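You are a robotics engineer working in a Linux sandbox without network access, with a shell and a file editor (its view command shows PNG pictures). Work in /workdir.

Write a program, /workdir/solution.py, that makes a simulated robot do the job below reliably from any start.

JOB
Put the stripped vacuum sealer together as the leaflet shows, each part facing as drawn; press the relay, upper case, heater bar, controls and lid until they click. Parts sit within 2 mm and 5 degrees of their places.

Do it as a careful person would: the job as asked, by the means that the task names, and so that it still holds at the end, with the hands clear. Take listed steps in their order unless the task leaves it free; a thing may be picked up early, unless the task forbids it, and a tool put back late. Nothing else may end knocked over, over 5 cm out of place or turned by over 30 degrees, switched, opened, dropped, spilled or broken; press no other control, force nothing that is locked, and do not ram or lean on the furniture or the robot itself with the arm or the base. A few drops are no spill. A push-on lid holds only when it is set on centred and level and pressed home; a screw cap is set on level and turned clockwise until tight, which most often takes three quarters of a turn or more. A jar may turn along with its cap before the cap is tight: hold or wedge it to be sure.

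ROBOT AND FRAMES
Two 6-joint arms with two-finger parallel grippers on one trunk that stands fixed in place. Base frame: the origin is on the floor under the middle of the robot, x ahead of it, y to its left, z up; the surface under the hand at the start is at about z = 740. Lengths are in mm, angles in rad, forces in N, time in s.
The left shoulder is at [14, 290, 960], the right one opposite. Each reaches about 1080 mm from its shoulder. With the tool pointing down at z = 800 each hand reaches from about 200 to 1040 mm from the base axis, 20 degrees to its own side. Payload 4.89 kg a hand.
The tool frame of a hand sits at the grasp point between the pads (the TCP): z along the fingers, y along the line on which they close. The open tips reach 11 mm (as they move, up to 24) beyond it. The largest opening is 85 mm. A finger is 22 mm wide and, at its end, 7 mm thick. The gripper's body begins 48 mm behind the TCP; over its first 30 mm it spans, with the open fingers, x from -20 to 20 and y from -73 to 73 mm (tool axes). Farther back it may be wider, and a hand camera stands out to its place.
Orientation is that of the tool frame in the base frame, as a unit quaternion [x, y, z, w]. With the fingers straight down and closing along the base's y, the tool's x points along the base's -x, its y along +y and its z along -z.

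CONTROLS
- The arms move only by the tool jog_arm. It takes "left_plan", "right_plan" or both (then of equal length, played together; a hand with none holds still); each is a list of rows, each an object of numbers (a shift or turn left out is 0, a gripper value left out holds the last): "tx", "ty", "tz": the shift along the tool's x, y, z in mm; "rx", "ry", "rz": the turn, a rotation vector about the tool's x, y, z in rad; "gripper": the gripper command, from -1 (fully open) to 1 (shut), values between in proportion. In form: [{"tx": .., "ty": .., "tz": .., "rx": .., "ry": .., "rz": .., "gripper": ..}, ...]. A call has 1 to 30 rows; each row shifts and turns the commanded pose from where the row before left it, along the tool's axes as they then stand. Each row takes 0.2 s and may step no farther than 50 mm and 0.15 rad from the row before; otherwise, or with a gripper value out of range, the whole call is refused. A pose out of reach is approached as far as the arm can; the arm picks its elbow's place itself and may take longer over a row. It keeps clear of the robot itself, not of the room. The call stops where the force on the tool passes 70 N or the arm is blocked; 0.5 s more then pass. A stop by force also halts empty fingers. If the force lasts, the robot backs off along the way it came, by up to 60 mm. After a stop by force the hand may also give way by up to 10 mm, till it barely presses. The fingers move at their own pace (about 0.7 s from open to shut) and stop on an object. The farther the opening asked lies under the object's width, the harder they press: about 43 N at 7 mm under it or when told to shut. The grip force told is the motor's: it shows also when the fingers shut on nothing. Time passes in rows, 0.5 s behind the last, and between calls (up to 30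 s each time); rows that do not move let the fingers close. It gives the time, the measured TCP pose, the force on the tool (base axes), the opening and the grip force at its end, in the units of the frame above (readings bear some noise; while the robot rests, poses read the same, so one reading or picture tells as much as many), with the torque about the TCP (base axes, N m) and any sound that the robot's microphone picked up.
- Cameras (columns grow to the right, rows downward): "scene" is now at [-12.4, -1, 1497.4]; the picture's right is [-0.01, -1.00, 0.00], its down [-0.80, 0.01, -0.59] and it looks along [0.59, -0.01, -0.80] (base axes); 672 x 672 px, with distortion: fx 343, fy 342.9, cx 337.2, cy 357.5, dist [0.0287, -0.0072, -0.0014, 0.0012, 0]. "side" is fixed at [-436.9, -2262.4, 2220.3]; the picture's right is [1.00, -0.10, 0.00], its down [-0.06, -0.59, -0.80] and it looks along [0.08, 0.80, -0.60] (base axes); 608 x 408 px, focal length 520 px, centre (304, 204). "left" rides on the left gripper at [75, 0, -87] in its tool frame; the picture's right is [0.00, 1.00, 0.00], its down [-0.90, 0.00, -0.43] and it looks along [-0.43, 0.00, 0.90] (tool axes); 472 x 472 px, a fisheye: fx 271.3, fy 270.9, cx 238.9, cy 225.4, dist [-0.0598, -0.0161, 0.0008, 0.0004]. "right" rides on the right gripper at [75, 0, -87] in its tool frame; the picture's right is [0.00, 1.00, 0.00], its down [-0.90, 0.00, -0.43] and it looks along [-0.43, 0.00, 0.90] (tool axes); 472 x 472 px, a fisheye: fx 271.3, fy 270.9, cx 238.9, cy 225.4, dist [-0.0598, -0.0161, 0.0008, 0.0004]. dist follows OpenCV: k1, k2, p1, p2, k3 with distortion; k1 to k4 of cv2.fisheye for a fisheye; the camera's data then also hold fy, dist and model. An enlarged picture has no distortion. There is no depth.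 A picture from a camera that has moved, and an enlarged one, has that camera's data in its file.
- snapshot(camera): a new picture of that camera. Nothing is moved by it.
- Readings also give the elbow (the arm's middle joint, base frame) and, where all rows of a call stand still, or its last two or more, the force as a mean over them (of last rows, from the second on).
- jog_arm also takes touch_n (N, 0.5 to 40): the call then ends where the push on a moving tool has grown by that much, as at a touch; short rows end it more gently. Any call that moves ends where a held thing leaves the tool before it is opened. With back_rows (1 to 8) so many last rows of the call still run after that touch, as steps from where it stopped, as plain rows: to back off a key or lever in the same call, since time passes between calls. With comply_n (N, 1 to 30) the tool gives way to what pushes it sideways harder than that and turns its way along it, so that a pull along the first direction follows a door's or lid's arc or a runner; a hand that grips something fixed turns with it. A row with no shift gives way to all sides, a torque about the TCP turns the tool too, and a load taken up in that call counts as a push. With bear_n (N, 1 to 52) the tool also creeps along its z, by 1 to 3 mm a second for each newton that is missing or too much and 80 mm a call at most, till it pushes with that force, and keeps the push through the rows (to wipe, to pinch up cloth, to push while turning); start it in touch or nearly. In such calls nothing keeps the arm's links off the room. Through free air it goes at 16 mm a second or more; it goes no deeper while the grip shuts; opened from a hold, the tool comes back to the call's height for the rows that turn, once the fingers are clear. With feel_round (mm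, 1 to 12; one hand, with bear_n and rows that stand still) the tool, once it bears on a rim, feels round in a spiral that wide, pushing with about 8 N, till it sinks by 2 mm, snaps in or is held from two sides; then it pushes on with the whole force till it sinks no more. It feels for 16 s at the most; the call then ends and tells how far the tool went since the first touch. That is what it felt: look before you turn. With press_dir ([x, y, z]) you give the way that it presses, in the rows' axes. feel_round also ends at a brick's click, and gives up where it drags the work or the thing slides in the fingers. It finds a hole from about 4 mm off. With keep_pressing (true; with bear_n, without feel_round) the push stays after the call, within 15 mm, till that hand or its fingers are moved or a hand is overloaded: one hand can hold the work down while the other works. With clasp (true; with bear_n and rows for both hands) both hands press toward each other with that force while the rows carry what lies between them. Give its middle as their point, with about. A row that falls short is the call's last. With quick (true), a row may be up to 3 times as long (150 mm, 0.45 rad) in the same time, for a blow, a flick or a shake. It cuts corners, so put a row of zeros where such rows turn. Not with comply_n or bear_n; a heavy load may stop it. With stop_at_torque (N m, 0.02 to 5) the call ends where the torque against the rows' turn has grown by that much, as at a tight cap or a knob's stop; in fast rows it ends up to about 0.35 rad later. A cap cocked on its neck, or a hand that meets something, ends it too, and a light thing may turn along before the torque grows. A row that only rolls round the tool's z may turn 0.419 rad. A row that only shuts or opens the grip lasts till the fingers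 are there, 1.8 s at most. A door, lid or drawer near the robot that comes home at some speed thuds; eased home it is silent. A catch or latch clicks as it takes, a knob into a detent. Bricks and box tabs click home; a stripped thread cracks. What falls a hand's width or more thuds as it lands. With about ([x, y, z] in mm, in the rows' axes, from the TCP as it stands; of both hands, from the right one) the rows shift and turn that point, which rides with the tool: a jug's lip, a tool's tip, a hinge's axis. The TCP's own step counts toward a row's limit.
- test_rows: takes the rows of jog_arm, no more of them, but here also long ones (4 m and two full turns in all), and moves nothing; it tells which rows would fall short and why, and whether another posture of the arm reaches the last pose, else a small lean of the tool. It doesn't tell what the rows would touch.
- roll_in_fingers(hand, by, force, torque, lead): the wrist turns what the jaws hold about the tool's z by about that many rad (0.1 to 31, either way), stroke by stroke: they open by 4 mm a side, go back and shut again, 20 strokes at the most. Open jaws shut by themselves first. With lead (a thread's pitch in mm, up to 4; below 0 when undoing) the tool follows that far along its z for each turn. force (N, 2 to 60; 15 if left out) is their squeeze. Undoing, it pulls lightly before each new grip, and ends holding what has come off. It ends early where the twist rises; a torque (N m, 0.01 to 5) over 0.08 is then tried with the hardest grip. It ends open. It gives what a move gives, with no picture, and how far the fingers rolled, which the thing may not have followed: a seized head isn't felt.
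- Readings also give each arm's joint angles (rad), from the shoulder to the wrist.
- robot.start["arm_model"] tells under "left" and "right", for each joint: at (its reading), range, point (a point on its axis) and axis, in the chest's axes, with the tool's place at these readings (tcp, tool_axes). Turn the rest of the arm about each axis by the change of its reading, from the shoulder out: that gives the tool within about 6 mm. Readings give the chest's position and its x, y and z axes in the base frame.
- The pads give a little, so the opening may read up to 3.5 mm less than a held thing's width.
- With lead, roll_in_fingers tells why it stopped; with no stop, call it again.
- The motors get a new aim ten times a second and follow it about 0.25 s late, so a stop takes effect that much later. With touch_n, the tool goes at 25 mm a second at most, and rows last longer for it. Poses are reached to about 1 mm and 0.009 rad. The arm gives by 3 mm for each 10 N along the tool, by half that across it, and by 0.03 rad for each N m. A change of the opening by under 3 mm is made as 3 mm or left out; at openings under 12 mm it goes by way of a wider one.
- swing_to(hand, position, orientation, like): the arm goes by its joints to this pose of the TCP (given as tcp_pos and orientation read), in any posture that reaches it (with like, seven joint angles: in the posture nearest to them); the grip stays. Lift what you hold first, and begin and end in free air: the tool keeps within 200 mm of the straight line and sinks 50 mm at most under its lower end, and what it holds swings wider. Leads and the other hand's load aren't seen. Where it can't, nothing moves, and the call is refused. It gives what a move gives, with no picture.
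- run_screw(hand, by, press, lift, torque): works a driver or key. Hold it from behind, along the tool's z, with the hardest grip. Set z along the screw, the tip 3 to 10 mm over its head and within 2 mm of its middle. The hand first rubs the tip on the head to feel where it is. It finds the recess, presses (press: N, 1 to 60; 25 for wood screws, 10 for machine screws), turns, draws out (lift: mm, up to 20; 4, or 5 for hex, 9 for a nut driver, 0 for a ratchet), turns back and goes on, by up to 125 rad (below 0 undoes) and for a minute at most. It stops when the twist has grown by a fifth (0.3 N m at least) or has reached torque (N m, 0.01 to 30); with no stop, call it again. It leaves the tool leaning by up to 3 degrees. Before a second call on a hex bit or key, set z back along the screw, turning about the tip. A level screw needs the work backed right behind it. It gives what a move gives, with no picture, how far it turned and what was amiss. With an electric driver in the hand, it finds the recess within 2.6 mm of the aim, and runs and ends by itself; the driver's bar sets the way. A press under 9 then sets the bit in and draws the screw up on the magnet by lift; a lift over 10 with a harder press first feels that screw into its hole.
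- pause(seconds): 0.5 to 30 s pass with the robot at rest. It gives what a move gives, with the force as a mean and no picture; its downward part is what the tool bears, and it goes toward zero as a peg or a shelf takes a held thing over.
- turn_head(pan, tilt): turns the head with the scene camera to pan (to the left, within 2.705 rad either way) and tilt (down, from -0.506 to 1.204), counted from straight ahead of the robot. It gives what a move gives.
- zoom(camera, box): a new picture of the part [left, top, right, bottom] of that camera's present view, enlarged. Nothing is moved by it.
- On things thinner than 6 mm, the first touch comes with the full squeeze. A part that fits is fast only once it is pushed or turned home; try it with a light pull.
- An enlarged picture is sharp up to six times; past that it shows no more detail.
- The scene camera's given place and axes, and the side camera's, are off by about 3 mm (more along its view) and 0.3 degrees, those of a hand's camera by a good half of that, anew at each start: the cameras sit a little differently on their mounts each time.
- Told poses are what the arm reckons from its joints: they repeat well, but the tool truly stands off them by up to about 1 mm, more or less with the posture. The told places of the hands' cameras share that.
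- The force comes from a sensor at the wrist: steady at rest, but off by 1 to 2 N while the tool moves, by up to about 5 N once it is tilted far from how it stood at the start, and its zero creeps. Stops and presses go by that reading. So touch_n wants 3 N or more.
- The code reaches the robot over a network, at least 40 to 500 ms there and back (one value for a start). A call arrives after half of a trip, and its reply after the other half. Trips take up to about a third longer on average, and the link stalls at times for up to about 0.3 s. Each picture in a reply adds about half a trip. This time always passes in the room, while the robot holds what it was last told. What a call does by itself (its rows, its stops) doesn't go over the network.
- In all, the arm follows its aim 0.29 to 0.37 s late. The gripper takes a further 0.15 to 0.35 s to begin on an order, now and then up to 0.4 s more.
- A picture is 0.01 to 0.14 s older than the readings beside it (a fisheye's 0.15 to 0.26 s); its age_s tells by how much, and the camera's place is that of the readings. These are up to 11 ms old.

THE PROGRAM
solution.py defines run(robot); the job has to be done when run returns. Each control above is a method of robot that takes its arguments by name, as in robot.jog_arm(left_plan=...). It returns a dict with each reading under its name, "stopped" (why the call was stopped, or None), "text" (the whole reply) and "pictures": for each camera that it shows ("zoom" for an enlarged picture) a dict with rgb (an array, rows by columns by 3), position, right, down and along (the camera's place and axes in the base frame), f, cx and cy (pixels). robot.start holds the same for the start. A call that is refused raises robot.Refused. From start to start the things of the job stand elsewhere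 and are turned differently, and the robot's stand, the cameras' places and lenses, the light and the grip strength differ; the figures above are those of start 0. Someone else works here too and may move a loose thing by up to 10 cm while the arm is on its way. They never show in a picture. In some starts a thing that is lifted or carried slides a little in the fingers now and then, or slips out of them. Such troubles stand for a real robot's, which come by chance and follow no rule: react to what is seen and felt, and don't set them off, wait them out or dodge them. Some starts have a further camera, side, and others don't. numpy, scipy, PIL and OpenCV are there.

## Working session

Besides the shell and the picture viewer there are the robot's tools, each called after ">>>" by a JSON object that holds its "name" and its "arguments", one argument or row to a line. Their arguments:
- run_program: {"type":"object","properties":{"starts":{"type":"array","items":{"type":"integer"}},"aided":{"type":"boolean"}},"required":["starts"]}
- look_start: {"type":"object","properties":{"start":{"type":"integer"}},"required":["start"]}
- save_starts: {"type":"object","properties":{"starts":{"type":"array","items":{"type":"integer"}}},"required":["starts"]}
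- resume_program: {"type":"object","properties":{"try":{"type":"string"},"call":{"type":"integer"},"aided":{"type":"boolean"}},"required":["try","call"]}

Start 0 reads:
t: 0.0
left_tcp_pos: [550.5, 106.8, 1022.5]
left_orientation: [0.0, 1.0, 0.0, 0.0]
left_contact_force: [0.0, 0.0, 0.0]
left_wrist_torque: [0.0, 0.0, 0.0]
left_width: 85.2
left_gripper_force: 0.0
left_joint angles: [0.335, 0.215, 0.0, 1.644, 1.857, 1.571, 0.337]
left_elbow: [142.9, 383.9, 1375.1]
right_tcp_pos: [559.6, -336.4, 1021.7]
right_orientation: [0.0, 1.0, 0.0, 0.0]
right_contact_force: [0.0, 0.0, 0.0]
right_wrist_torque: [0.0, 0.0, 0.0]
right_width: 85.2
right_gripper_force: 0.1
right_joint angles: [-0.101, 0.037, 0.0, 1.847, 1.883, 1.571, -0.101]
right_elbow: [77.0, -415.1, 1384.9]
chest position: [0.1, -0.0, 960.0]
chest axes: [[1.0, 0.0, 0.0], [0.0, 1.0, 0.0], [0.0, 0.0, 1.0]]
head pan, tilt: [-0.014, 0.935]
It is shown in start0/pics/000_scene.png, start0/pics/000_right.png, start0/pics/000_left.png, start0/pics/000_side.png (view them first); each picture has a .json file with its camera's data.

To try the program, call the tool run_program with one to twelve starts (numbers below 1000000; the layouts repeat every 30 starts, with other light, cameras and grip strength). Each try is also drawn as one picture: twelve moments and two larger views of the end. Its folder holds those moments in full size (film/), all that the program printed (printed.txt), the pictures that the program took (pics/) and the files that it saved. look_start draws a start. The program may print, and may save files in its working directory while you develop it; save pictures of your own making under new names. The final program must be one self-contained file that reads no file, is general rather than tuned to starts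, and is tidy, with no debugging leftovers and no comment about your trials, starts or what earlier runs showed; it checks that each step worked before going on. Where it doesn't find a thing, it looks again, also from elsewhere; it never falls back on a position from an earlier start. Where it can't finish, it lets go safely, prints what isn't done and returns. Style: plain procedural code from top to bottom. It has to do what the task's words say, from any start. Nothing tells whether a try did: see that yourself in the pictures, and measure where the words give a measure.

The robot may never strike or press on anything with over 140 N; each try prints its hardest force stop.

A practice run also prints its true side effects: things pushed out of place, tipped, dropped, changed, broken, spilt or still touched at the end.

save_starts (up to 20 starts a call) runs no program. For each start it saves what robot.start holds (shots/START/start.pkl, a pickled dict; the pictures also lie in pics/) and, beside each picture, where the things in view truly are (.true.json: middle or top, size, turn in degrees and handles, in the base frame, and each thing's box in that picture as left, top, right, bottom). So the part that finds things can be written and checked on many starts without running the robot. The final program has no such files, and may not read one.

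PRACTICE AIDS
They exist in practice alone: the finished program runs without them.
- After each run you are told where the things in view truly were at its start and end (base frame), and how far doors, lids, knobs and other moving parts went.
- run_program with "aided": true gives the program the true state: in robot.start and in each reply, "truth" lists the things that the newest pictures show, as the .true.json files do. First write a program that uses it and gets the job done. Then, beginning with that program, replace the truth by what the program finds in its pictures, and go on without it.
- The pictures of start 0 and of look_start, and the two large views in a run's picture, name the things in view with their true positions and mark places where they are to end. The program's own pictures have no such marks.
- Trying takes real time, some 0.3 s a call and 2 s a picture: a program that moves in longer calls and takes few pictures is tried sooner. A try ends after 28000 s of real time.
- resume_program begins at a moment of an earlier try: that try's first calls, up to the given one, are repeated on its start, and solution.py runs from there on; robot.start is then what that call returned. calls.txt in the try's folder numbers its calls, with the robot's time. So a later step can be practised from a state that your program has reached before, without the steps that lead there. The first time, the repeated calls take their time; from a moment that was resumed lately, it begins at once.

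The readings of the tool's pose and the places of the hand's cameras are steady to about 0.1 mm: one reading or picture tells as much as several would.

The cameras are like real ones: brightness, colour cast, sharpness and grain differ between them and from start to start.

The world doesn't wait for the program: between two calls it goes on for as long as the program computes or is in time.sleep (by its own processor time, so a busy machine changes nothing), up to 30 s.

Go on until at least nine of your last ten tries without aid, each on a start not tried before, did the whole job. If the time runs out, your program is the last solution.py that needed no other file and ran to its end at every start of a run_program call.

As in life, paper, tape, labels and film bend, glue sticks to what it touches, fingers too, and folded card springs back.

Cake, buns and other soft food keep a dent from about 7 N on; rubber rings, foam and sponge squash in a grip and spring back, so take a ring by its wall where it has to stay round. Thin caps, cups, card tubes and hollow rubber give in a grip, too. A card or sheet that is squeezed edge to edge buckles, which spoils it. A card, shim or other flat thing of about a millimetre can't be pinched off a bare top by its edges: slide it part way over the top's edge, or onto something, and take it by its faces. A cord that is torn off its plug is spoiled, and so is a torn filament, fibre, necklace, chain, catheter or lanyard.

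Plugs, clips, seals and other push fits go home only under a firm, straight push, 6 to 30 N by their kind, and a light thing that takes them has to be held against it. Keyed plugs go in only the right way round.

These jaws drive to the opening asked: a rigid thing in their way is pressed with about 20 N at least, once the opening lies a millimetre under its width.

```bash
cd /workdir; ls -laR . | head -50; nproc; free -g; python3 -c "import cv2, numpy, scipy; print(cv2.__version__, numpy.__version__, scipy.__version__)"; for f in start0/pics/*.json; do echo $f; cat $f; echo; done
```

```text
.:
total 16
drwxr-xr-x  4 agent agent 4096 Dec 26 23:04 .
drwxr-xr-x 22 root  root  4096 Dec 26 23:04 ..
drwxr-xr-x  2 agent agent 4096 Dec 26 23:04 pics
drwxr-xr-x  3 agent agent 4096 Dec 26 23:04 start0

./pics:
total 8
drwxr-xr-x 2 agent agent 4096 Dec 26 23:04 .
drwxr-xr-x 4 agent agent 4096 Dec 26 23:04 ..

./start0:
total 12
drwxr-xr-x 3 agent agent 4096 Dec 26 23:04 .
drwxr-xr-x 4 agent agent 4096 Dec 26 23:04 ..
drwxr-xr-x 2 agent agent 4096 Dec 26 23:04 pics

./start0/pics:
total 1708
drwxr-xr-x 2 agent agent   4096 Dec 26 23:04 .
drwxr-xr-x 3 agent agent   4096 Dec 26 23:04 ..
-rw-r--r-- 1 agent agent    268 Jan  1  1970 000_left.json
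-rw-r--r-- 1 agent agent 332970 Jan  1  1970 000_left.png
-rw-r--r-- 1 agent agent    271 Jan  1  1970 000_right.json
-rw-r--r-- 1 agent agent 368174 Jan  1  1970 000_right.png
-rw-r--r-- 1 agent agent    274 Jan  1  1970 000_scene.json
-rw-r--r-- 1 agent agent 585428 Jan  1  1970 000_scene.png
-rw-r--r-- 1 agent agent    199 Jan  1  1970 000_side.json
-rw-r--r-- 1 agent agent 432665 Jan  1  1970 000_side.png
2
               total        used        free      shared  buff/cache   available
Mem:               3           0           3           0           0           3
Swap:              0           0           0
4.12.0 2.3.5 1.16.1
start0/pics/000_left.json
{"position": [475.5, 105.8, 1111.5], "right": [-0.0005, 1.0, 0.0007], "down": [0.9032, 0.0001, 0.4292], "along": [0.4292, 0.0008, -0.9032], "f": 271.3, "cx": 238.9, "cy": 225.4, "fy": 270.9, "dist": [-0.0598, -0.0161, 0.0008, 0.0004], "model": "fisheye", "age_s": 0.2}
start0/pics/000_right.json
{"position": [485.8, -336.3, 1109.6], "right": [0.0005, 1.0, 0.0005], "down": [0.9035, -0.0007, 0.4287], "along": [0.4287, 0.0002, -0.9035], "f": 271.3, "cx": 238.9, "cy": 225.4, "fy": 270.9, "dist": [-0.0598, -0.0161, 0.0008, 0.0004], "model": "fisheye", "age_s": 0.191}
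start0/pics/000_scene.json
{"position": [-12.4, -1.0, 1497.4], "right": [-0.014, -0.9999, 0.0], "down": [-0.8046, 0.0113, -0.5937], "along": [0.5937, -0.0083, -0.8047], "f": 343.0, "cx": 337.2, "cy": 357.5, "fy": 342.9, "dist": [0.0287, -0.0072, -0.0014, 0.0012, 0], "model": "radial", "age_s": 0.026}
start0/pics/000_side.json
{"position": [-436.9, -2262.4, 2220.3], "right": [0.9953, -0.0971, 0.0], "down": [-0.0579, -0.5936, -0.8027], "along": [0.0779, 0.7989, -0.5964], "f": 519.5, "cx": 304.0, "cy": 204.0, "age_s": 0.039}
```

View /workdir/start0/pics/000_scene.png

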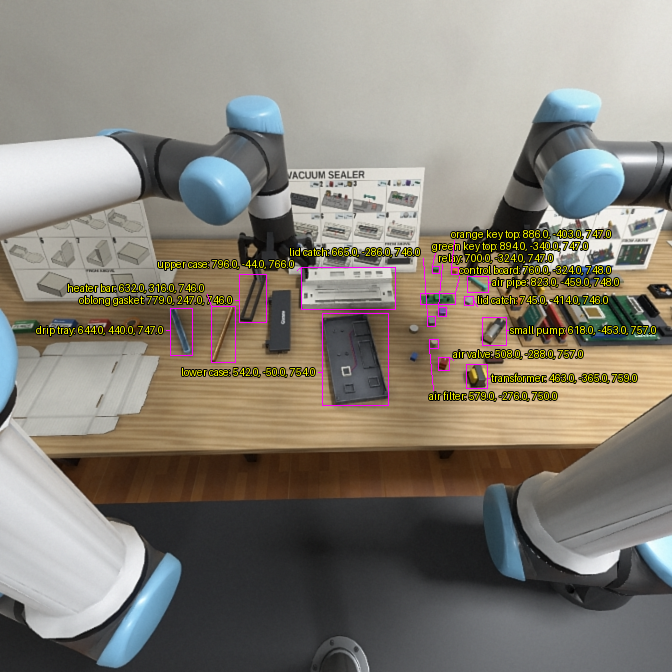

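View /workdir/start0/pics/000_right.png

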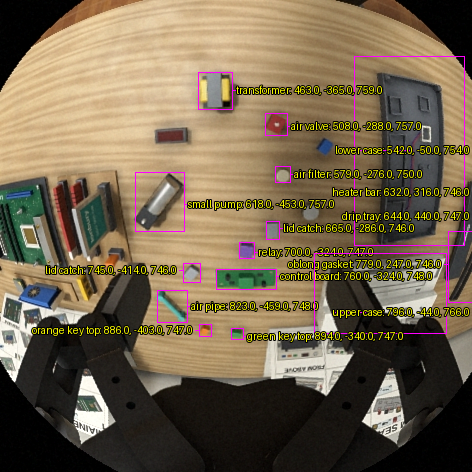

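View /workdir/start0/pics/000_left.png

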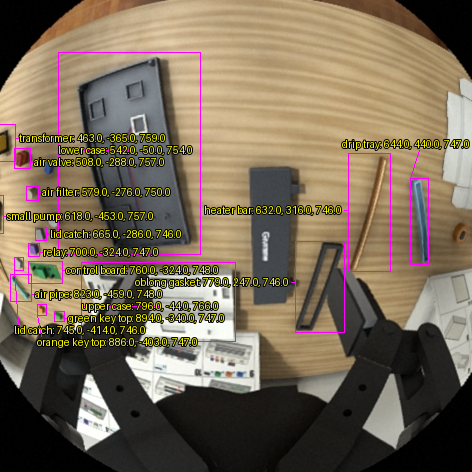

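View /workdir/start0/pics/000_side.png

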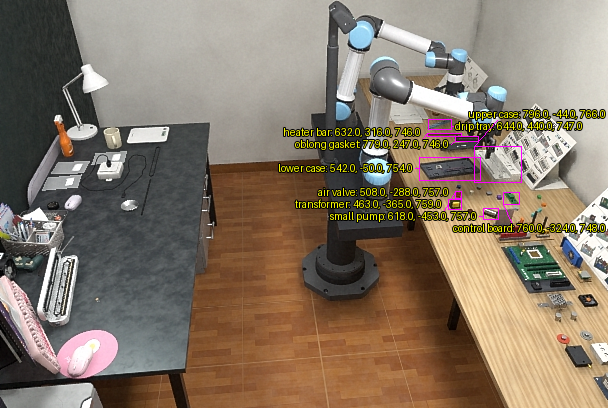

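>>> {"name": "save_starts", "arguments": {
  "starts": [0,1,2,3,4,5,6,7,8,9]
}}

```text
shots/0: start.pkl, pics/000_scene.true.json, pics/000_right.true.json, pics/000_left.true.json, pics/000_side.true.json
shots/1: start.pkl, pics/000_scene.true.json, pics/000_right.true.json, pics/000_left.true.json, pics/000_side.true.json
shots/2: start.pkl, pics/000_scene.true.json, pics/000_right.true.json, pics/000_left.true.json, pics/000_side.true.json
shots/3: start.pkl, pics/000_scene.true.json, pics/000_right.true.json, pics/000_left.true.json, pics/000_side.true.json
shots/4: start.pkl, pics/000_scene.true.json, pics/000_right.true.json, pics/000_left.true.json, pics/000_side.true.json
shots/5: start.pkl, pics/000_scene.true.json, pics/000_right.true.json, pics/000_left.true.json, pics/000_side.true.json
shots/6: start.pkl, pics/000_scene.true.json, pics/000_right.true.json, pics/000_left.true.json, pics/000_side.true.json
shots/7: start.pkl, pics/000_scene.true.json, pics/000_right.true.json, pics/000_left.true.json, pics/000_side.true.json
shots/8: start.pkl, pics/000_scene.true.json, pics/000_right.true.json, pics/000_left.true.json, pics/000_side.true.json
shots/9: start.pkl, pics/000_scene.true.json, pics/000_right.true.json, pics/000_left.true.json, pics/000_side.true.json
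```

```bash
cd /workdir; ls -R shots | head -40; cat shots/0/pics/*scene*.true.json
```

```text
shots:
0
1
2
3
4
5
6
7
8
9

shots/0:
pics
start.pkl

shots/0/pics:
000_left.json
000_left.png
000_left.true.json
000_right.json
000_right.png
000_right.true.json
000_scene.json
000_scene.png
000_scene.true.json
000_side.json
000_side.png
000_side.true.json

shots/1:
pics
start.pkl

shots/1/pics:
000_left.json
000_left.png
000_left.true.json
000_right.json
000_right.png
{"time_s": 0.0, "things": [{"name": "lower case", "centre": [542.0, -50.0, 754.0], "size": [280.0, 132.0, 28.0], "yaw": -173.0, "tilt": 0, "foot_top_z": [740.0, 768.0], "box": [322, 313, 388, 405]}, {"name": "transformer", "centre": [463.0, -365.0, 759.0], "size": [46.0, 36.0, 38.0], "yaw": -179.0, "tilt": 0, "foot_top_z": [740.0, 778.0], "box": [466, 364, 487, 388]}, {"name": "small pump", "centre": [618.0, -453.0, 757.0], "size": [84.0, 28.0, 35.0], "yaw": -41.0, "tilt": 0, "foot_top_z": [740.0, 775.0], "box": [482, 317, 506, 345]}, {"name": "air valve", "centre": [508.0, -288.0, 757.0], "size": [22.0, 18.0, 35.0], "yaw": -26.0, "tilt": 0, "foot_top_z": [740.0, 775.0], "box": [438, 357, 449, 370]}, {"name": "air filter", "centre": [579.0, -276.0, 750.0], "size": [18.0, 18.0, 20.0], "yaw": 5.0, "tilt": 0, "foot_top_z": [740.0, 760.0], "box": [429, 339, 438, 348]}, {"name": "air pipe", "centre": [823.0, -459.0, 748.0], "size": [73.0, 13.0, 17.0], "yaw": 33.0, "tilt": 0, "foot_top_z": [740.0, 757.0], "box": [467, 276, 488, 292]}, {"name": "control board", "centre": [760.0, -324.0, 748.0], "size": [100.0, 36.0, 16.0], "yaw": -89.0, "tilt": 0, "foot_top_z": [740.0, 756.0], "box": [420, 293, 455, 304]}, {"name": "drip tray", "centre": [644.0, 440.0, 747.0], "size": [180.0, 16.0, 14.0], "yaw": 27.0, "tilt": 0, "foot_top_z":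 [740.0, 754.0], "box": [170, 308, 192, 355]}, {"name": "oblong gasket", "centre": [779.0, 247.0, 746.0], "size": [200.0, 36.0, 12.0], "yaw": 173.0, "tilt": 0, "foot_top_z": [740.0, 752.0], "box": [239, 274, 266, 322]}, {"name": "relay", "centre": [700.0, -324.0, 747.0], "size": [20.0, 15.0, 20.0], "yaw": 82.0, "tilt": 90, "foot_top_z": [740.0, 755.0], "box": [438, 307, 446, 316]}, {"name": "upper case", "centre": [796.0, -44.0, 766.0], "size": [280.0, 132.0, 52.0], "yaw": -89.0, "tilt": 0, "foot_top_z": [740.0, 792.0], "box": [301, 267, 395, 309]}, {"name": "heater bar", "centre": [632.0, 316.0, 746.0], "size": [200.0, 10.0, 12.0], "yaw": -6.0, "tilt": 0, "foot_top_z": [740.0, 752.0], "box": [211, 306, 235, 362]}, {"name": "lid catch", "centre": [665.0, -286.0, 746.0], "size": [12.0, 24.0, 18.0], "yaw": 93.0, "tilt": 90, "foot_top_z": [740.0, 752.0], "box": [427, 316, 435, 326]}, {"name": "lid catch", "centre": [745.0, -414.0, 746.0], "size": [12.0, 24.0, 18.0], "yaw": 51.0, "tilt": 90, "foot_top_z": [740.0, 752.0], "box": [464, 296, 473, 305]}, {"name": "green key top", "centre": [894.0, -340.0, 747.0], "size": [20.0, 14.0, 14.0], "yaw": 78.0, "tilt": 0, "foot_top_z": [740.0, 754.0], "box": [432, 266, 439, 273]}, {"name": "orange key top", "centre": [886.0, -403.0, 747.0], "size": [20.0, 14.0, 14.0], "yaw": 154.0, "tilt": 0, "foot_top_z": [740.0, 754.0], "box": [451, 267, 458, 274]}]}
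```

```bash
cd /workdir; cat > solution.py <<'EOF'
import numpy as np, pickle
def run(robot):
    print(robot.start.keys())
    for k,v in robot.start.items():
        if k!='pictures': print(k, v)
    r=robot.zoom(camera='scene', box=[270,160,440,290])
    print({k:(v if k!='rgb' else v.shape) for k,v in r['pictures']['zoom'].items()})
    print(r['text'])
    r=robot.jog_arm(left_plan=[dict(ty=45)]*6, right_plan=[dict(ty=-30)]*6)
    print(r)
    r=robot.zoom(camera='scene', box=[270,160,440,290])
    r=robot.zoom(camera='scene', box=[280,165,360,245])
    r=robot.zoom(camera='scene', box=[350,165,430,245])
    r=robot.zoom(camera='scene', box=[270,205,350,285])
    r=robot.zoom(camera='scene', box=[350,205,430,285])
    r=robot.zoom(camera='scene', box=[290,255,410,410])
    r=robot.zoom(camera='scene', box=[400,255,520,410])
    r=robot.zoom(camera='scene', box=[160,255,300,380])
EOF
python3 - <<'EOF'
import json,glob
for s in range(10):
    seen={}
    for c in ['scene','left','right','side']:
        d=json.load(open(f'/workdir/shots/{s}/pics/000_{c}.true.json'))
        for t in d['things']:
            seen[(t['name'],tuple(t['centre']))]=t
    print('start',s)
    for k,t in sorted(seen.items()):
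        print('  ',t['name'],t['centre'],t['size'],t['yaw'],t['tilt'],t['foot_top_z'], {a:b for a,b in t.items() if a not in('name','centre','size','yaw','tilt','foot_top_z','box')})
EOF
```

```text
start 0
   air filter [579.0, -276.0, 750.0] [18.0, 18.0, 20.0] 5.0 0 [740.0, 760.0] {}
   air pipe [823.0, -459.0, 748.0] [73.0, 13.0, 17.0] 33.0 0 [740.0, 757.0] {}
   air valve [508.0, -288.0, 757.0] [22.0, 18.0, 35.0] -26.0 0 [740.0, 775.0] {}
   control board [760.0, -324.0, 748.0] [100.0, 36.0, 16.0] -89.0 0 [740.0, 756.0] {}
   drip tray [644.0, 440.0, 747.0] [180.0, 16.0, 14.0] 27.0 0 [740.0, 754.0] {}
   green key top [894.0, -340.0, 747.0] [20.0, 14.0, 14.0] 78.0 0 [740.0, 754.0] {}
   heater bar [632.0, 316.0, 746.0] [200.0, 10.0, 12.0] -6.0 0 [740.0, 752.0] {}
   lid catch [665.0, -286.0, 746.0] [12.0, 24.0, 18.0] 93.0 90 [740.0, 752.0] {}
   lid catch [745.0, -414.0, 746.0] [12.0, 24.0, 18.0] 51.0 90 [740.0, 752.0] {}
   lower case [542.0, -50.0, 754.0] [280.0, 132.0, 28.0] -173.0 0 [740.0, 768.0] {}
   oblong gasket [779.0, 247.0, 746.0] [200.0, 36.0, 12.0] 173.0 0 [740.0, 752.0] {}
   orange key top [886.0, -403.0, 747.0] [20.0, 14.0, 14.0] 154.0 0 [740.0, 754.0] {}
   relay [700.0, -324.0, 747.0] [20.0, 15.0, 20.0] 82.0 90 [740.0, 755.0] {}
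   small pump [618.0, -453.0, 757.0] [84.0, 28.0, 35.0] -41.0 0 [740.0, 775.0] {}
   transformer [463.0, -365.0, 759.0] [46.0, 36.0, 38.0] -179.0 0 [740.0, 778.0] {}
   upper case [796.0, -44.0, 766.0] [280.0, 132.0, 52.0] -89.0 0 [740.0, 792.0] {}
start 1
   air filter [723.0, -206.0, 750.0] [18.0, 18.0, 20.0] -150.0 0 [740.0, 760.0] {}
   air pipe [747.0, -418.0, 748.0] [73.0, 13.0, 17.0] 94.0 0 [740.0, 757.0] {}
   air valve [372.0, -332.0, 757.0] [22.0, 18.0, 35.0] -40.0 0 [740.0, 775.0] {}
   control board [796.0, -282.0, 748.0] [100.0, 36.0, 16.0] -2.0 0 [740.0, 756.0] {}
   drip tray [617.0, 370.0, 747.0] [180.0, 16.0, 14.0] -21.0 0 [740.0, 754.0] {}
   green key top [599.0, -165.0, 747.0] [20.0, 14.0, 14.0] 79.0 0 [740.0, 754.0] {}
   heater bar [526.0, 462.0, 746.0] [200.0, 10.0, 12.0] 171.0 0 [740.0, 752.0] {}
   lid catch [357.0, -152.0, 746.0] [12.0, 24.0, 18.0] 173.0 90 [740.0, 752.0] {}
   lid catch [592.0, -292.0, 746.0] [12.0, 24.0, 18.0] 82.0 90 [740.0, 752.0] {}
   lower case [504.0, -18.0, 754.0] [280.0, 132.0, 28.0] -92.0 0 [740.0, 768.0] {}
   oblong gasket [625.0, 282.0, 746.0] [200.0, 36.0, 12.0] -1.0 0 [740.0, 752.0] {}
   orange key top [524.0, -331.0, 747.0] [20.0, 14.0, 14.0] 157.0 0 [740.0, 754.0] {}
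   relay [671.0, -326.0, 747.0] [20.0, 15.0, 20.0] 110.0 90 [740.0, 755.0] {}
   small pump [426.0, -388.0, 757.0] [84.0, 28.0, 35.0] 178.0 0 [740.0, 775.0] {}
   transformer [432.0, -207.0, 759.0] [46.0, 36.0, 38.0] -115.0 0 [740.0, 778.0] {}
   upper case [693.0, -15.0, 766.0] [280.0, 132.0, 52.0] -90.0 0 [740.0, 792.0] {}
start 2
   air filter [816.0, -172.0, 750.0] [18.0, 18.0, 20.0] 21.0 0 [740.0, 760.0] {}
   air pipe [754.0, -65.0, 748.0] [73.0, 13.0, 17.0] -67.0 0 [740.0, 757.0] {}
   air valve [591.0, -266.0, 757.0] [22.0, 18.0, 35.0] -100.0 0 [740.0, 775.0] {}
   control board [466.0, -135.0, 748.0] [100.0, 36.0, 16.0] 4.0 0 [740.0, 756.0] {}
   drip tray [510.0, 572.0, 747.0] [180.0, 16.0, 14.0] 46.0 0 [740.0, 754.0] {}
   green key top [604.0, -166.0, 747.0] [20.0, 14.0, 14.0] 109.0 0 [740.0, 754.0] {}
   heater bar [751.0, 517.0, 746.0] [200.0, 10.0, 12.0] -13.0 0 [740.0, 752.0] {}
   lid catch [457.0, -359.0, 746.0] [12.0, 24.0, 18.0] -166.0 90 [740.0, 752.0] {}
   lid catch [693.0, -184.0, 746.0] [12.0, 24.0, 18.0] -144.0 90 [740.0, 752.0] {}
   lower case [578.0, 135.0, 754.0] [280.0, 132.0, 28.0] -90.0 0 [740.0, 768.0] {}
   oblong gasket [466.0, 448.0, 746.0] [200.0, 36.0, 12.0] 169.0 0 [740.0, 752.0] {}
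   orange key top [446.0, -235.0, 747.0] [20.0, 14.0, 14.0] 41.0 0 [740.0, 754.0] {}
   relay [653.0, -221.0, 747.0] [20.0, 15.0, 20.0] -178.0 90 [740.0, 755.0] {}
   small pump [806.0, -247.0, 757.0] [84.0, 28.0, 35.0] 164.0 0 [740.0, 775.0] {}
   transformer [505.0, -67.0, 759.0] [46.0, 36.0, 38.0] -108.0 0 [740.0, 778.0] {}
   upper case [739.0, 151.0, 766.0] [280.0, 132.0, 52.0] -89.0 0 [740.0, 792.0] {}
start 3
   air filter [675.0, -258.0, 750.0] [18.0, 18.0, 20.0] 172.0 0 [740.0, 760.0] {}
   air pipe [727.0, -456.0, 748.0] [73.0, 13.0, 17.0] -44.0 0 [740.0, 757.0] {}
   air valve [317.0, -287.0, 757.0] [22.0, 18.0, 35.0] -55.0 0 [740.0, 775.0] {}
   control board [736.0, -290.0, 748.0] [100.0, 36.0, 16.0] -90.0 0 [740.0, 756.0] {}
   drip tray [545.0, 303.0, 747.0] [180.0, 16.0, 14.0] -176.0 0 [740.0, 754.0] {}
   green key top [572.0, -390.0, 747.0] [20.0, 14.0, 14.0] -149.0 0 [740.0, 754.0] {}
   heater bar [545.0, 368.0, 746.0] [200.0, 10.0, 12.0] 1.0 0 [740.0, 752.0] {}
   lid catch [478.0, -310.0, 746.0] [12.0, 24.0, 18.0] 148.0 90 [740.0, 752.0] {}
   lid catch [649.0, -311.0, 746.0] [12.0, 24.0, 18.0] 14.0 90 [740.0, 752.0] {}
   lower case [493.0, -84.0, 754.0] [280.0, 132.0, 28.0] -88.0 0 [740.0, 768.0] {}
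   oblong gasket [557.0, 243.0, 746.0] [200.0, 36.0, 12.0] -3.0 0 [740.0, 752.0] {}
   orange key top [299.0, -390.0, 747.0] [20.0, 14.0, 14.0] 4.0 0 [740.0, 754.0] {}
   relay [528.0, -304.0, 747.0] [20.0, 15.0, 20.0] -68.0 90 [740.0, 755.0] {}
   small pump [580.0, -454.0, 757.0] [84.0, 28.0, 35.0] -30.0 0 [740.0, 775.0] {}
   transformer [480.0, -414.0, 759.0] [46.0, 36.0, 38.0] 71.0 0 [740.0, 778.0] {}
   upper case [688.0, -72.0, 766.0] [280.0, 132.0, 52.0] -92.0 0 [740.0, 792.0] {}
start 4
   air filter [751.0, -340.0, 750.0] [18.0, 18.0, 20.0] -89.0 0 [740.0, 760.0] {}
   air pipe [625.0, -235.0, 748.0] [73.0, 13.0, 17.0] -66.0 0 [740.0, 757.0] {}
   air valve [338.0, -229.0, 757.0] [22.0, 18.0, 35.0] -135.0 0 [740.0, 775.0] {}
   control board [859.0, -340.0, 748.0] [100.0, 36.0, 16.0] -18.0 0 [740.0, 756.0] {}
   drip tray [612.0, 338.0, 747.0] [180.0, 16.0, 14.0] 0.0 0 [740.0, 754.0] {}
   green key top [558.0, -434.0, 747.0] [20.0, 14.0, 14.0] -14.0 0 [740.0, 754.0] {}
   heater bar [506.0, 435.0, 746.0] [200.0, 10.0, 12.0] -18.0 0 [740.0, 752.0] {}
   lid catch [433.0, -287.0, 746.0] [12.0, 24.0, 18.0] 64.0 90 [740.0, 752.0] {}
   lid catch [520.0, -199.0, 746.0] [12.0, 24.0, 18.0] -24.0 90 [740.0, 752.0] {}
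   lower case [519.0, -16.0, 754.0] [280.0, 132.0, 28.0] -91.0 0 [740.0, 768.0] {}
   oblong gasket [596.0, 291.0, 746.0] [200.0, 36.0, 12.0] 3.0 0 [740.0, 752.0] {}
   orange key top [606.0, -384.0, 747.0] [20.0, 14.0, 14.0] -177.0 0 [740.0, 754.0] {}
   relay [511.0, -256.0, 747.0] [20.0, 15.0, 20.0] -151.0 90 [740.0, 755.0] {}
   small pump [620.0, -322.0, 757.0] [84.0, 28.0, 35.0] -23.0 0 [740.0, 775.0] {}
   transformer [399.0, -158.0, 759.0] [46.0, 36.0, 38.0] 114.0 0 [740.0, 778.0] {}
   upper case [692.0, 2.0, 766.0] [280.0, 132.0, 52.0] -91.0 0 [740.0, 792.0] {}
start 5
   air filter [381.0, -160.0, 750.0] [18.0, 18.0, 20.0] 53.0 0 [740.0, 760.0] {}
   air pipe [615.0, -351.0, 748.0] [73.0, 13.0, 17.0] 166.0 0 [740.0, 757.0] {}
   air valve [591.0, -276.0, 757.0] [22.0, 18.0, 35.0] 153.0 0 [740.0, 775.0] {}
   control board [749.0, -167.0, 748.0] [100.0, 36.0, 16.0] -101.0 0 [740.0, 756.0] {}
   drip tray [481.0, 401.0, 747.0] [180.0, 16.0, 14.0] 166.0 0 [740.0, 754.0] {}
   green key top [738.0, -299.0, 747.0] [20.0, 14.0, 14.0] -170.0 0 [740.0, 754.0] {}
   heater bar [563.0, 483.0, 746.0] [200.0, 10.0, 12.0] -4.0 0 [740.0, 752.0] {}
   lid catch [392.0, -424.0, 746.0] [12.0, 24.0, 18.0] -30.0 90 [740.0, 752.0] {}
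   lid catch [489.0, -199.0, 746.0] [12.0, 24.0, 18.0] -133.0 90 [740.0, 752.0] {}
   lower case [502.0, 40.0, 754.0] [280.0, 132.0, 28.0] -100.0 0 [740.0, 768.0] {}
   oblong gasket [585.0, 324.0, 746.0] [200.0, 36.0, 12.0] 2.0 0 [740.0, 752.0] {}
   orange key top [648.0, -274.0, 747.0] [20.0, 14.0, 14.0] 141.0 0 [740.0, 754.0] {}
   relay [377.0, -116.0, 747.0] [20.0, 15.0, 20.0] 157.0 90 [740.0, 755.0] {}
   small pump [407.0, -345.0, 757.0] [84.0, 28.0, 35.0] -132.0 0 [740.0, 775.0] {}
   transformer [671.0, -146.0, 759.0] [46.0, 36.0, 38.0] -3.0 0 [740.0, 778.0] {}
   upper case [687.0, 49.0, 766.0] [280.0, 132.0, 52.0] -86.0 0 [740.0, 792.0] {}
start 6
   air filter [274.0, -210.0, 750.0] [18.0, 18.0, 20.0] 45.0 0 [740.0, 760.0] {}
   air pipe [848.0, -328.0, 748.0] [73.0, 13.0, 17.0] 23.0 0 [740.0, 757.0] {}
   air valve [415.0, -464.0, 757.0] [22.0, 18.0, 35.0] 133.0 0 [740.0, 775.0] {}
   control board [670.0, -443.0, 748.0] [100.0, 36.0, 16.0] 172.0 0 [740.0, 756.0] {}
   drip tray [501.0, 337.0, 747.0] [180.0, 16.0, 14.0] -8.0 0 [740.0, 754.0] {}
   green key top [720.0, -225.0, 747.0] [20.0, 14.0, 14.0] -170.0 0 [740.0, 754.0] {}
   heater bar [609.0, 405.0, 746.0] [200.0, 10.0, 12.0] -172.0 0 [740.0, 752.0] {}
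   lid catch [710.0, -283.0, 746.0] [12.0, 24.0, 18.0] 178.0 90 [740.0, 752.0] {}
   lid catch [763.0, -407.0, 746.0] [12.0, 24.0, 18.0] 0.0 90 [740.0, 752.0] {}
   lower case [453.0, -27.0, 754.0] [280.0, 132.0, 28.0] 171.0 0 [740.0, 768.0] {}
   oblong gasket [542.0, 255.0, 746.0] [200.0, 36.0, 12.0] 2.0 0 [740.0, 752.0] {}
   orange key top [644.0, -498.0, 747.0] [20.0, 14.0, 14.0] 54.0 0 [740.0, 754.0] {}
   relay [658.0, -364.0, 747.0] [20.0, 15.0, 20.0] 169.0 90 [740.0, 755.0] {}
   small pump [551.0, -361.0, 757.0] [84.0, 28.0, 35.0] -31.0 0 [740.0, 775.0] {}
   transformer [541.0, -253.0, 759.0] [46.0, 36.0, 38.0] 55.0 0 [740.0, 778.0] {}
   upper case [690.0, -60.0, 766.0] [280.0, 132.0, 52.0] -91.0 0 [740.0, 792.0] {}
start 7
   air filter [560.0, -249.0, 750.0] [18.0, 18.0, 20.0] -95.0 0 [740.0, 760.0] {}
   air pipe [648.0, -223.0, 748.0] [73.0, 13.0, 17.0] 142.0 0 [740.0, 757.0] {}
   air valve [524.0, -303.0, 757.0] [22.0, 18.0, 35.0] 99.0 0 [740.0, 775.0] {}
   control board [881.0, -181.0, 748.0] [100.0, 36.0, 16.0] 58.0 0 [740.0, 756.0] {}
   drip tray [715.0, 506.0, 747.0] [180.0, 16.0, 14.0] -1.0 0 [740.0, 754.0] {}
   green key top [469.0, -250.0, 747.0] [20.0, 14.0, 14.0] 144.0 0 [740.0, 754.0] {}
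   heater bar [691.0, 618.0, 746.0] [200.0, 10.0, 12.0] -56.0 0 [740.0, 752.0] {}
   lid catch [417.0, -66.0, 746.0] [12.0, 24.0, 18.0] 156.0 90 [740.0, 752.0] {}
   lid catch [697.0, -47.0, 746.0] [12.0, 24.0, 18.0] 160.0 90 [740.0, 752.0] {}
   lower case [500.0, 171.0, 754.0] [280.0, 132.0, 28.0] -7.0 0 [740.0, 768.0] {}
   oblong gasket [569.0, 440.0, 746.0] [200.0, 36.0, 12.0] -6.0 0 [740.0, 752.0] {}
   orange key top [754.0, -174.0, 747.0] [20.0, 14.0, 14.0] -121.0 0 [740.0, 754.0] {}
   relay [571.0, -58.0, 747.0] [20.0, 15.0, 20.0] -125.0 90 [740.0, 755.0] {}
   small pump [532.0, -163.0, 757.0] [84.0, 28.0, 35.0] 178.0 0 [740.0, 775.0] {}
   transformer [799.0, -54.0, 759.0] [46.0, 36.0, 38.0] -160.0 0 [740.0, 778.0] {}
   upper case [771.0, 139.0, 766.0] [280.0, 132.0, 52.0] -91.0 0 [740.0, 792.0] {}
start 8
   air filter [540.0, -113.0, 750.0] [18.0, 18.0, 20.0] -178.0 0 [740.0, 760.0] {}
   air pipe [730.0, -221.0, 748.0] [73.0, 13.0, 17.0] 95.0 0 [740.0, 757.0] {}
   air valve [736.0, -152.0, 757.0] [22.0, 18.0, 35.0] -128.0 0 [740.0, 775.0] {}
   control board [609.0, -300.0, 748.0] [100.0, 36.0, 16.0] 180.0 0 [740.0, 756.0] {}
   drip tray [717.0, 391.0, 747.0] [180.0, 16.0, 14.0] -3.0 0 [740.0, 754.0] {}
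   green key top [775.0, -166.0, 747.0] [20.0, 14.0, 14.0] 113.0 0 [740.0, 754.0] {}
   heater bar [759.0, 436.0, 746.0] [200.0, 10.0, 12.0] -4.0 0 [740.0, 752.0] {}
   lid catch [905.0, -216.0, 746.0] [12.0, 24.0, 18.0] 18.0 90 [740.0, 752.0] {}
   lid catch [966.0, -227.0, 746.0] [12.0, 24.0, 18.0] -177.0 90 [740.0, 752.0] {}
   lower case [512.0, 51.0, 754.0] [280.0, 132.0, 28.0] 31.0 0 [740.0, 768.0] {}
   oblong gasket [720.0, 504.0, 746.0] [200.0, 36.0, 12.0] -177.0 0 [740.0, 752.0] {}
   orange key top [923.0, -289.0, 747.0] [20.0, 14.0, 14.0] -6.0 0 [740.0, 754.0] {}
   relay [817.0, -351.0, 747.0] [20.0, 15.0, 20.0] -28.0 90 [740.0, 755.0] {}
   small pump [741.0, -320.0, 757.0] [84.0, 28.0, 35.0] 16.0 0 [740.0, 775.0] {}
   transformer [630.0, -194.0, 759.0] [46.0, 36.0, 38.0] 19.0 0 [740.0, 778.0] {}
   upper case [793.0, 35.0, 766.0] [280.0, 132.0, 52.0] -90.0 0 [740.0, 792.0] {}
start 9
   air filter [510.0, -130.0, 750.0] [18.0, 18.0, 20.0] -36.0 0 [740.0, 760.0] {}
   air pipe [543.0, -216.0, 748.0] [73.0, 13.0, 17.0] -32.0 0 [740.0, 757.0] {}
   air valve [305.0, -199.0, 757.0] [22.0, 18.0, 35.0] 180.0 0 [740.0, 775.0] {}
   control board [636.0, -104.0, 748.0] [100.0, 36.0, 16.0] -171.0 0 [740.0, 756.0] {}
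   drip tray [559.0, 496.0, 747.0] [180.0, 16.0, 14.0] 34.0 0 [740.0, 754.0] {}
   green key top [376.0, -91.0, 747.0] [20.0, 14.0, 14.0] -50.0 0 [740.0, 754.0] {}
   heater bar [608.0, 594.0, 746.0] [200.0, 10.0, 12.0] -173.0 0 [740.0, 752.0] {}
   lid catch [641.0, -162.0, 746.0] [12.0, 24.0, 18.0] 164.0 90 [740.0, 752.0] {}
   lid catch [737.0, -124.0, 746.0] [12.0, 24.0, 18.0] 36.0 90 [740.0, 752.0] {}
   lower case [543.0, 89.0, 754.0] [280.0, 132.0, 28.0] -92.0 0 [740.0, 768.0] {}
   oblong gasket [550.0, 399.0, 746.0] [200.0, 36.0, 12.0] -3.0 0 [740.0, 752.0] {}
   orange key top [725.0, -175.0, 747.0] [20.0, 14.0, 14.0] -99.0 0 [740.0, 754.0] {}
   relay [649.0, -316.0, 747.0] [20.0, 15.0, 20.0] -91.0 90 [740.0, 755.0] {}
   small pump [738.0, -255.0, 757.0] [84.0, 28.0, 35.0] 79.0 0 [740.0, 775.0] {}
   transformer [595.0, -292.0, 759.0] [46.0, 36.0, 38.0] -102.0 0 [740.0, 778.0] {}
   upper case [701.0, 79.0, 766.0] [280.0, 132.0, 52.0] -91.0 0 [740.0, 792.0] {}
```

>>> {"name": "run_program", "arguments": {
  "starts": [0],
  "aided": true
}}

```text
start 0: the program ran to its end; ended at 6 s after 10 calls; force stops 0; side effects: none; picture: runs/002_start0/film.png
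truly, at the start (base frame, mm): lower case middle [542.0, -50.0, 754.0], turned -173.0 degrees; transformer middle [463.0, -365.0, 759.0], turned -179.0 degrees; small pump middle [618.0, -453.0, 757.0], turned -41.0 degrees; air valve middle [508.0, -288.0, 757.0], turned -26.0 degrees; air filter middle [579.0, -276.0, 750.0], turned 5.0 degrees; air pipe middle [823.0, -459.0, 748.0], turned 33.0 degrees; control board middle [760.0, -324.0, 748.0], turned -89.0 degrees; drip tray middle [644.0, 440.0, 747.0], turned 27.0 degrees; oblong gasket middle [779.0, 247.0, 746.0], turned 173.0 degrees; relay middle [700.0, -324.0, 747.0], turned 82.0 degrees; upper case middle [796.0, -44.0, 766.0], turned -89.0 degrees; heater bar middle [632.0, 316.0, 746.0], turned -6.0 degrees; lid catch middle [665.0, -286.0, 746.0], turned 93.0 degrees; lid catch middle [745.0, -414.0, 746.0], turned 51.0 degrees; green key top middle [894.0, -340.0, 747.0], turned 78.0 degrees; orange key top middle [886.0, -403.0, 747.0], turned 154.0 degrees
truly, at the end (base frame, mm): lower case middle [542.0, -50.0, 754.0], turned -173.0 degrees; transformer middle [463.0, -365.0, 759.0], turned -179.0 degrees; small pump middle [618.0, -453.0, 757.0], turned -41.0 degrees; air valve middle [508.0, -288.0, 757.0], turned -26.0 degrees; air filter middle [579.0, -276.0, 750.0], turned 5.0 degrees; air pipe middle [823.0, -459.0, 748.0], turned 33.0 degrees; control board middle [760.0, -324.0, 748.0], turned -89.0 degrees; drip tray middle [644.0, 440.0, 747.0], turned 27.0 degrees; oblong gasket middle [779.0, 247.0, 746.0], turned 173.0 degrees; relay middle [700.0, -324.0, 747.0], turned 82.0 degrees; upper case middle [796.0, -44.0, 766.0], turned -89.0 degrees; heater bar middle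 [632.0, 316.0, 746.0], turned -6.0 degrees; lid catch middle [665.0, -286.0, 746.0], turned 93.0 degrees; lid catch middle [745.0, -414.0, 746.0], turned 51.0 degrees; green key top middle [894.0, -340.0, 747.0], turned 78.0 degrees; orange key top middle [886.0, -403.0, 747.0], turned 154.0 degrees
.142], "right joints allow a turn about the tool's z of": [3.491, -2.443], 'chest position': [0.1, -0.0, 960.0], 'chest axes': [[1.0, 0.0, 0.0], [0.0, 1.0, 0.0], [0.0, 0.0, 1.0]], 'head pan, tilt': [-0.014, 0.935], 'truth': [{'name': 'lower case', 'centre': [542.0, -50.0, 754.0], 'size': [280.0, 132.0, 28.0], 'yaw': -173.0, 'tilt': 0, 'foot_top_z': [740.0, 768.0]}, {'name': 'transformer', 'centre': [463.0, -365.0, 759.0], 'size': [46.0, 36.0, 38.0], 'yaw': -179.0, 'tilt': 0, 'foot_top_z': [740.0, 778.0]}, {'name': 'small pump', 'centre': [618.0, -453.0, 757.0], 'size': [84.0, 28.0, 35.0], 'yaw': -41.0, 'tilt': 0, 'foot_top_z': [740.0, 775.0]}, {'name': 'air valve', 'centre': [508.0, -288.0, 757.0], 'size': [22.0, 18.0, 35.0], 'yaw': -26.0, 'tilt': 0, 'foot_top_z': [740.0, 775.0]}, {'name': 'air filter', 'centre': [579.0, -276.0, 750.0], 'size': [18.0, 18.0, 20.0], 'yaw': 5.0, 'tilt': 0, 'foot_top_z': [740.0, 760.0]}, {'name': 'air pipe', 'centre': [823.0, -459.0, 748.0], 'size': [73.0, 13.0, 17.0], 'yaw': 33.0, 'tilt': 0, 'foot_top_z': [740.0, 757.0]}, {'name': 'control board', 'centre': [760.0, -324.0, 748.0], 'size': [100.0, 36.0, 16.0], 'yaw': -89.0, 'tilt': 0, 'foot_top_z': [740.0, 756.0]}, {'name': 'drip tray', 'centre': [644.0, 440.0, 747.0], 'size': [180.0, 16.0, 14.0], 'yaw': 27.0, 'tilt': 0, 'foot_top_z': [740.0, 754.0]}, {'name': 'oblong gasket', 'centre': [779.0, 247.0, 746.0], 'size': [200.0, 36.0, 12.0], 'yaw': 173.0, 'tilt': 0, 'foot_top_z': [740.0, 752.0]}, {'name':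 'relay', 'centre': [700.0, -324.0, 747.0], 'size': [20.0, 15.0, 20.0], 'yaw': 82.0, 'tilt': 90, 'foot_top_z': [740.0, 755.0]}, {'name': 'upper case', 'centre': [796.0, -44.0, 766.0], 'size': [280.0, 132.0, 52.0], 'yaw': -89.0, 'tilt': 0, 'foot_top_z': [740.0, 792.0]}, {'name': 'heater bar', 'centre': [632.0, 316.0, 746.0], 'size': [200.0, 10.0, 12.0], 'yaw': -6.0, 'tilt': 0, 'foot_top_z': [740.0, 752.0]}, {'name': 'lid catch', 'centre': [665.0, -286.0, 746.0], 'size': [12.0, 24.0, 18.0], 'yaw': 93.0, 'tilt': 90, 'foot_top_z': [740.0, 752.0]}, {'name': 'lid catch', 'centre': [745.0, -414.0, 746.0], 'size': [12.0, 24.0, 18.0], 'yaw': 51.0, 'tilt': 90, 'foot_top_z': [740.0, 752.0]}, {'name': 'green key top', 'centre': [894.0, -340.0, 747.0], 'size': [20.0, 14.0, 14.0], 'yaw': 78.0, 'tilt': 0, 'foot_top_z': [740.0, 754.0]}, {'name': 'orange key top', 'centre': [886.0, -403.0, 747.0], 'size': [20.0, 14.0, 14.0], 'yaw': 154.0, 'tilt': 0, 'foot_top_z': [740.0, 754.0]}], 'pictures': {}}
```

```bash
cd /workdir; ls -R runs | head -60; head -c 6000 runs/002_start0/printed.txt; cat runs/002_start0/calls.txt
```

```text
runs:
002_start0

runs/002_start0:
calls.txt
film
film.png
pics
printed.txt
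solution.py

runs/002_start0/film:
00_0s.png
01_0s.png
02_0s.png
03_5s.png
04_5s.png
05_5s.png
06_5s.png
07_5s.png
08_5s.png
09_6s.png
10_6s.png
11_6s.png

runs/002_start0/pics:
000_left.json
000_left.png
000_right.json
000_right.png
000_scene.json
000_scene.png
000_side.json
000_side.png
001_zoom.json
001_zoom.png
003_zoom.json
003_zoom.png
004_zoom.json
004_zoom.png
005_zoom.json
005_zoom.png
006_zoom.json
006_zoom.png
007_zoom.json
007_zoom.png
008_zoom.json
008_zoom.png
009_zoom.json
009_zoom.png
011_zoom.json
011_zoom.png
dict_keys(['stopped', 'text', 't', 'left_tcp_pos', 'left_orientation', 'left_contact_force', 'left_wrist_torque', 'left_width', 'left_gripper_force', 'left_joint angles', 'left_elbow', 'right_tcp_pos', 'right_orientation', 'right_contact_force', 'right_wrist_torque', 'right_width', 'right_gripper_force', 'right_joint angles', 'right_elbow', 'chest position', 'chest axes', 'head pan, tilt', 'truth', 'pictures', 'arm_model'])
stopped None
text t: 0.0
left_tcp_pos: [550.5, 106.8, 1022.5]
left_orientation: [0.0, 1.0, 0.0, 0.0]
left_contact_force: [0.0, 0.0, 0.0]
left_wrist_torque: [0.0, 0.0, 0.0]
left_width: 85.2
left_gripper_force: 0.0
left_joint angles: [0.335, 0.215, 0.0, 1.644, 1.857, 1.571, 0.337]
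left_elbow: [142.9, 383.9, 1375.1]
right_tcp_pos: [559.6, -336.4, 1021.7]
right_orientation: [0.0, 1.0, 0.0, 0.0]
right_contact_force: [0.0, 0.0, 0.0]
right_wrist_torque: [0.0, 0.0, 0.0]
right_width: 85.2
right_gripper_force: 0.1
right_joint angles: [-0.101, 0.037, 0.0, 1.847, 1.883, 1.571, -0.101]
right_elbow: [77.0, -415.1, 1384.9]
chest position: [0.1, -0.0, 960.0]
chest axes: [[1.0, 0.0, 0.0], [0.0, 1.0, 0.0], [0.0, 0.0, 1.0]]
head pan, tilt: [-0.014, 0.935]
t 0.0
left_tcp_pos [550.5, 106.8, 1022.5]
left_orientation [0.0, 1.0, 0.0, 0.0]
left_contact_force [0.0, 0.0, 0.0]
left_wrist_torque [0.0, 0.0, 0.0]
left_width 85.2
left_gripper_force 0.0
left_joint angles [0.335, 0.215, 0.0, 1.644, 1.857, 1.571, 0.337]
left_elbow [142.9, 383.9, 1375.1]
right_tcp_pos [559.6, -336.4, 1021.7]
right_orientation [0.0, 1.0, 0.0, 0.0]
right_contact_force [0.0, 0.0, 0.0]
right_wrist_torque [0.0, 0.0, 0.0]
right_width 85.2
right_gripper_force 0.1
right_joint angles [-0.101, 0.037, 0.0, 1.847, 1.883, 1.571, -0.101]
right_elbow [77.0, -415.1, 1384.9]
chest position [0.1, -0.0, 960.0]
chest axes [[1.0, 0.0, 0.0], [0.0, 1.0, 0.0], [0.0, 0.0, 1.0]]
head pan, tilt [-0.014, 0.935]
truth [{'name': 'lower case', 'centre': [542.0, -50.0, 754.0], 'size': [280.0, 132.0, 28.0], 'yaw': -173.0, 'tilt': 0, 'foot_top_z': [740.0, 768.0]}, {'name': 'transformer', 'centre': [463.0, -365.0, 759.0], 'size': [46.0, 36.0, 38.0], 'yaw': -179.0, 'tilt': 0, 'foot_top_z': [740.0, 778.0]}, {'name': 'small pump', 'centre': [618.0, -453.0, 757.0], 'size': [84.0, 28.0, 35.0], 'yaw': -41.0, 'tilt': 0, 'foot_top_z': [740.0, 775.0]}, {'name': 'air valve', 'centre': [508.0, -288.0, 757.0], 'size': [22.0, 18.0, 35.0], 'yaw': -26.0, 'tilt': 0, 'foot_top_z': [740.0, 775.0]}, {'name': 'air filter', 'centre': [579.0, -276.0, 750.0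], 'size': [18.0, 18.0, 20.0], 'yaw': 5.0, 'tilt': 0, 'foot_top_z': [740.0, 760.0]}, {'name': 'air pipe', 'centre': [823.0, -459.0, 748.0], 'size': [73.0, 13.0, 17.0], 'yaw': 33.0, 'tilt': 0, 'foot_top_z': [740.0, 757.0]}, {'name': 'control board', 'centre': [760.0, -324.0, 748.0], 'size': [100.0, 36.0, 16.0], 'yaw': -89.0, 'tilt': 0, 'foot_top_z': [740.0, 756.0]}, {'name': 'drip tray', 'centre': [644.0, 440.0, 747.0], 'size': [180.0, 16.0, 14.0], 'yaw': 27.0, 'tilt': 0, 'foot_top_z': [740.0, 754.0]}, {'name': 'oblong gasket', 'centre': [779.0, 247.0, 746.0], 'size': [200.0, 36.0, 12.0], 'yaw': 173.0, 'tilt': 0, 'foot_top_z': [740.0, 752.0]}, {'name': 'relay', 'centre': [700.0, -324.0, 747.0], 'size': [20.0, 15.0, 20.0], 'yaw': 82.0, 'tilt': 90, 'foot_top_z': [740.0, 755.0]}, {'name': 'upper case', 'centre': [796.0, -44.0, 766.0], 'size': [280.0, 132.0, 52.0], 'yaw': -89.0, 'tilt': 0, 'foot_top_z': [740.0, 792.0]}, {'name': 'heater bar', 'centre': [632.0, 316.0, 746.0], 'size': [200.0, 10.0, 12.0], 'yaw': -6.0, 'tilt': 0, 'foot_top_z': [740.0, 752.0]}, {'name': 'lid catch', 'centre': [665.0, -286.0, 746.0], 'size': [12.0, 24.0, 18.0], 'yaw': 93.0, 'tilt': 90, 'foot_top_z': [740.0, 752.0]}, {'name': 'lid catch', 'centre': [745.0, -414.0, 746.0], 'size': [12.0, 24.0, 18.0], 'yaw': 51.0, 'tilt': 90, 'foot_top_z': [740.0, 752.0]}, {'name': 'green key top', 'centre': [894.0, -340.0, 747.0], 'size': [20.0, 14.0, 14.0], 'yaw': 78.0, 'tilt': 0, 'foot_top_z': [740.0, 754.0]}, {'name': 'orange key top', 'centre': [886.0, -403.0, 747.0], 'size': [20.0, 14.0, 14.0], 'yaw': 154.0, 'tilt': 0, 'foot_top_z': [740.0, 754.0]}]
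arm_model {'left': {'at': [0.33598, 0.2138, 0.0, 1.64323, 1.85738, 1.57045, 0.3365], 'range': [[-2.96706, 2.96706], [-1.65806, 1.95477], [0.0, 0.0], [0.03491, 2.86234], [-1.15192, 4.76475], [-2.96706, 2.96706], [-3.05433, 3.05433]], 'point': [[60.0, 420.0, 0.0], [14.5, 289.7, 0.0], [14.5, 289.7, 0.0], [142.8, 383.7, 415.3], [497.9, 259.7, 304.6], [456.0, 139.8, 304.6], [550.4, 106.8, 204.6]], 'axis': [[0.0, 0.0, -1.0], [0.3297, 0.9441, 0.0], [0.0, 0.0, 0.0], [0.3297, 0.9441, 0.0], [-0.3297, -0.9441, 0.0], [0.9441, -0.3297, 0.0003], [-0.0001, 0.0005, 1.0]], 'slides': [False, False, False, False, False, False, False], 'tcp': [550.4, 106.7, 62.6], 'tool_axes': [[-1.0, -0.0005, -0.0001], [-0.0005, 1.0, -0.0005], [0.0001, -0.0005, -1.0]]}, 'right': {'at': [-0.10175, 0.03752, 0.0, 1.84656, 1.88373, 1.5708, -0.10158], 'range': [[-2.96706, 2.96706], [-1.65806, 1.95477], [0.0, 0.0], [0.03491, 2.86234], [-1.15192, 4.76475], [-2.96706, 2.96706], [-3.05433, 3.05433]], 'point': [[60.0, -420.0, 0.0], [74.0, -282.7, 0.0], [74.0, -282.7, 0.0], [76.6, -414.7, 424.7], [447.6, -452.6, 303.9], [460.5, -326.2, 303.9], [559.9, -336.4, 203.8]], 'axis': [[0.0, 0.0, 1.0], [0.1016, 0.9948, 0.0], [0.0, 0.0, 0.0], [0.1016, 0.9948, 0.0], [-0.1016, -0.9948, 0.0], [-0.9948, 0.1016, 0.0004], [-0.0004, 0.0, -1.0]], 'slides': [False, False, False, False, False, False, False], 'tcp': [559.9, -336.4, 61.8], 'tool_axes': [[-1.0, 0.0002, 0.0004], [0.0002, 1.0, 0.0], [-0.0004, 0.0, -1.0]]}}
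{'position': array([-1.2400e+01, -1.0000e+00,  1.4974e+03]), 'right': array([-0.014 , -0.9999,  0.    ]), 'down': array([-0.8046,  0.0113, -0.5937]), 'along': array([ 0.5937, -0.0083, -0.8047]), 'f': 1361.1, 'cx': 266.2, 'cy': 856.7, 'age_s': 0.039, 'rgb': (672, 672, 3)}
3.97 times; it has an f, cx and cy of its own
{'stopped': None, 'text': "t: 2.5\nleft_tcp_pos: [549.8,1 0.2 s zoom
2 2.5 s jog_arm
3 2.7 s zoom
4 3.1 s zoom
5 3.5 s zoom
6 4.0 s zoom
7 4.4 s zoom
8 4.8 s zoom
9 5.2 s zoom
10 5.6 s zoom
```

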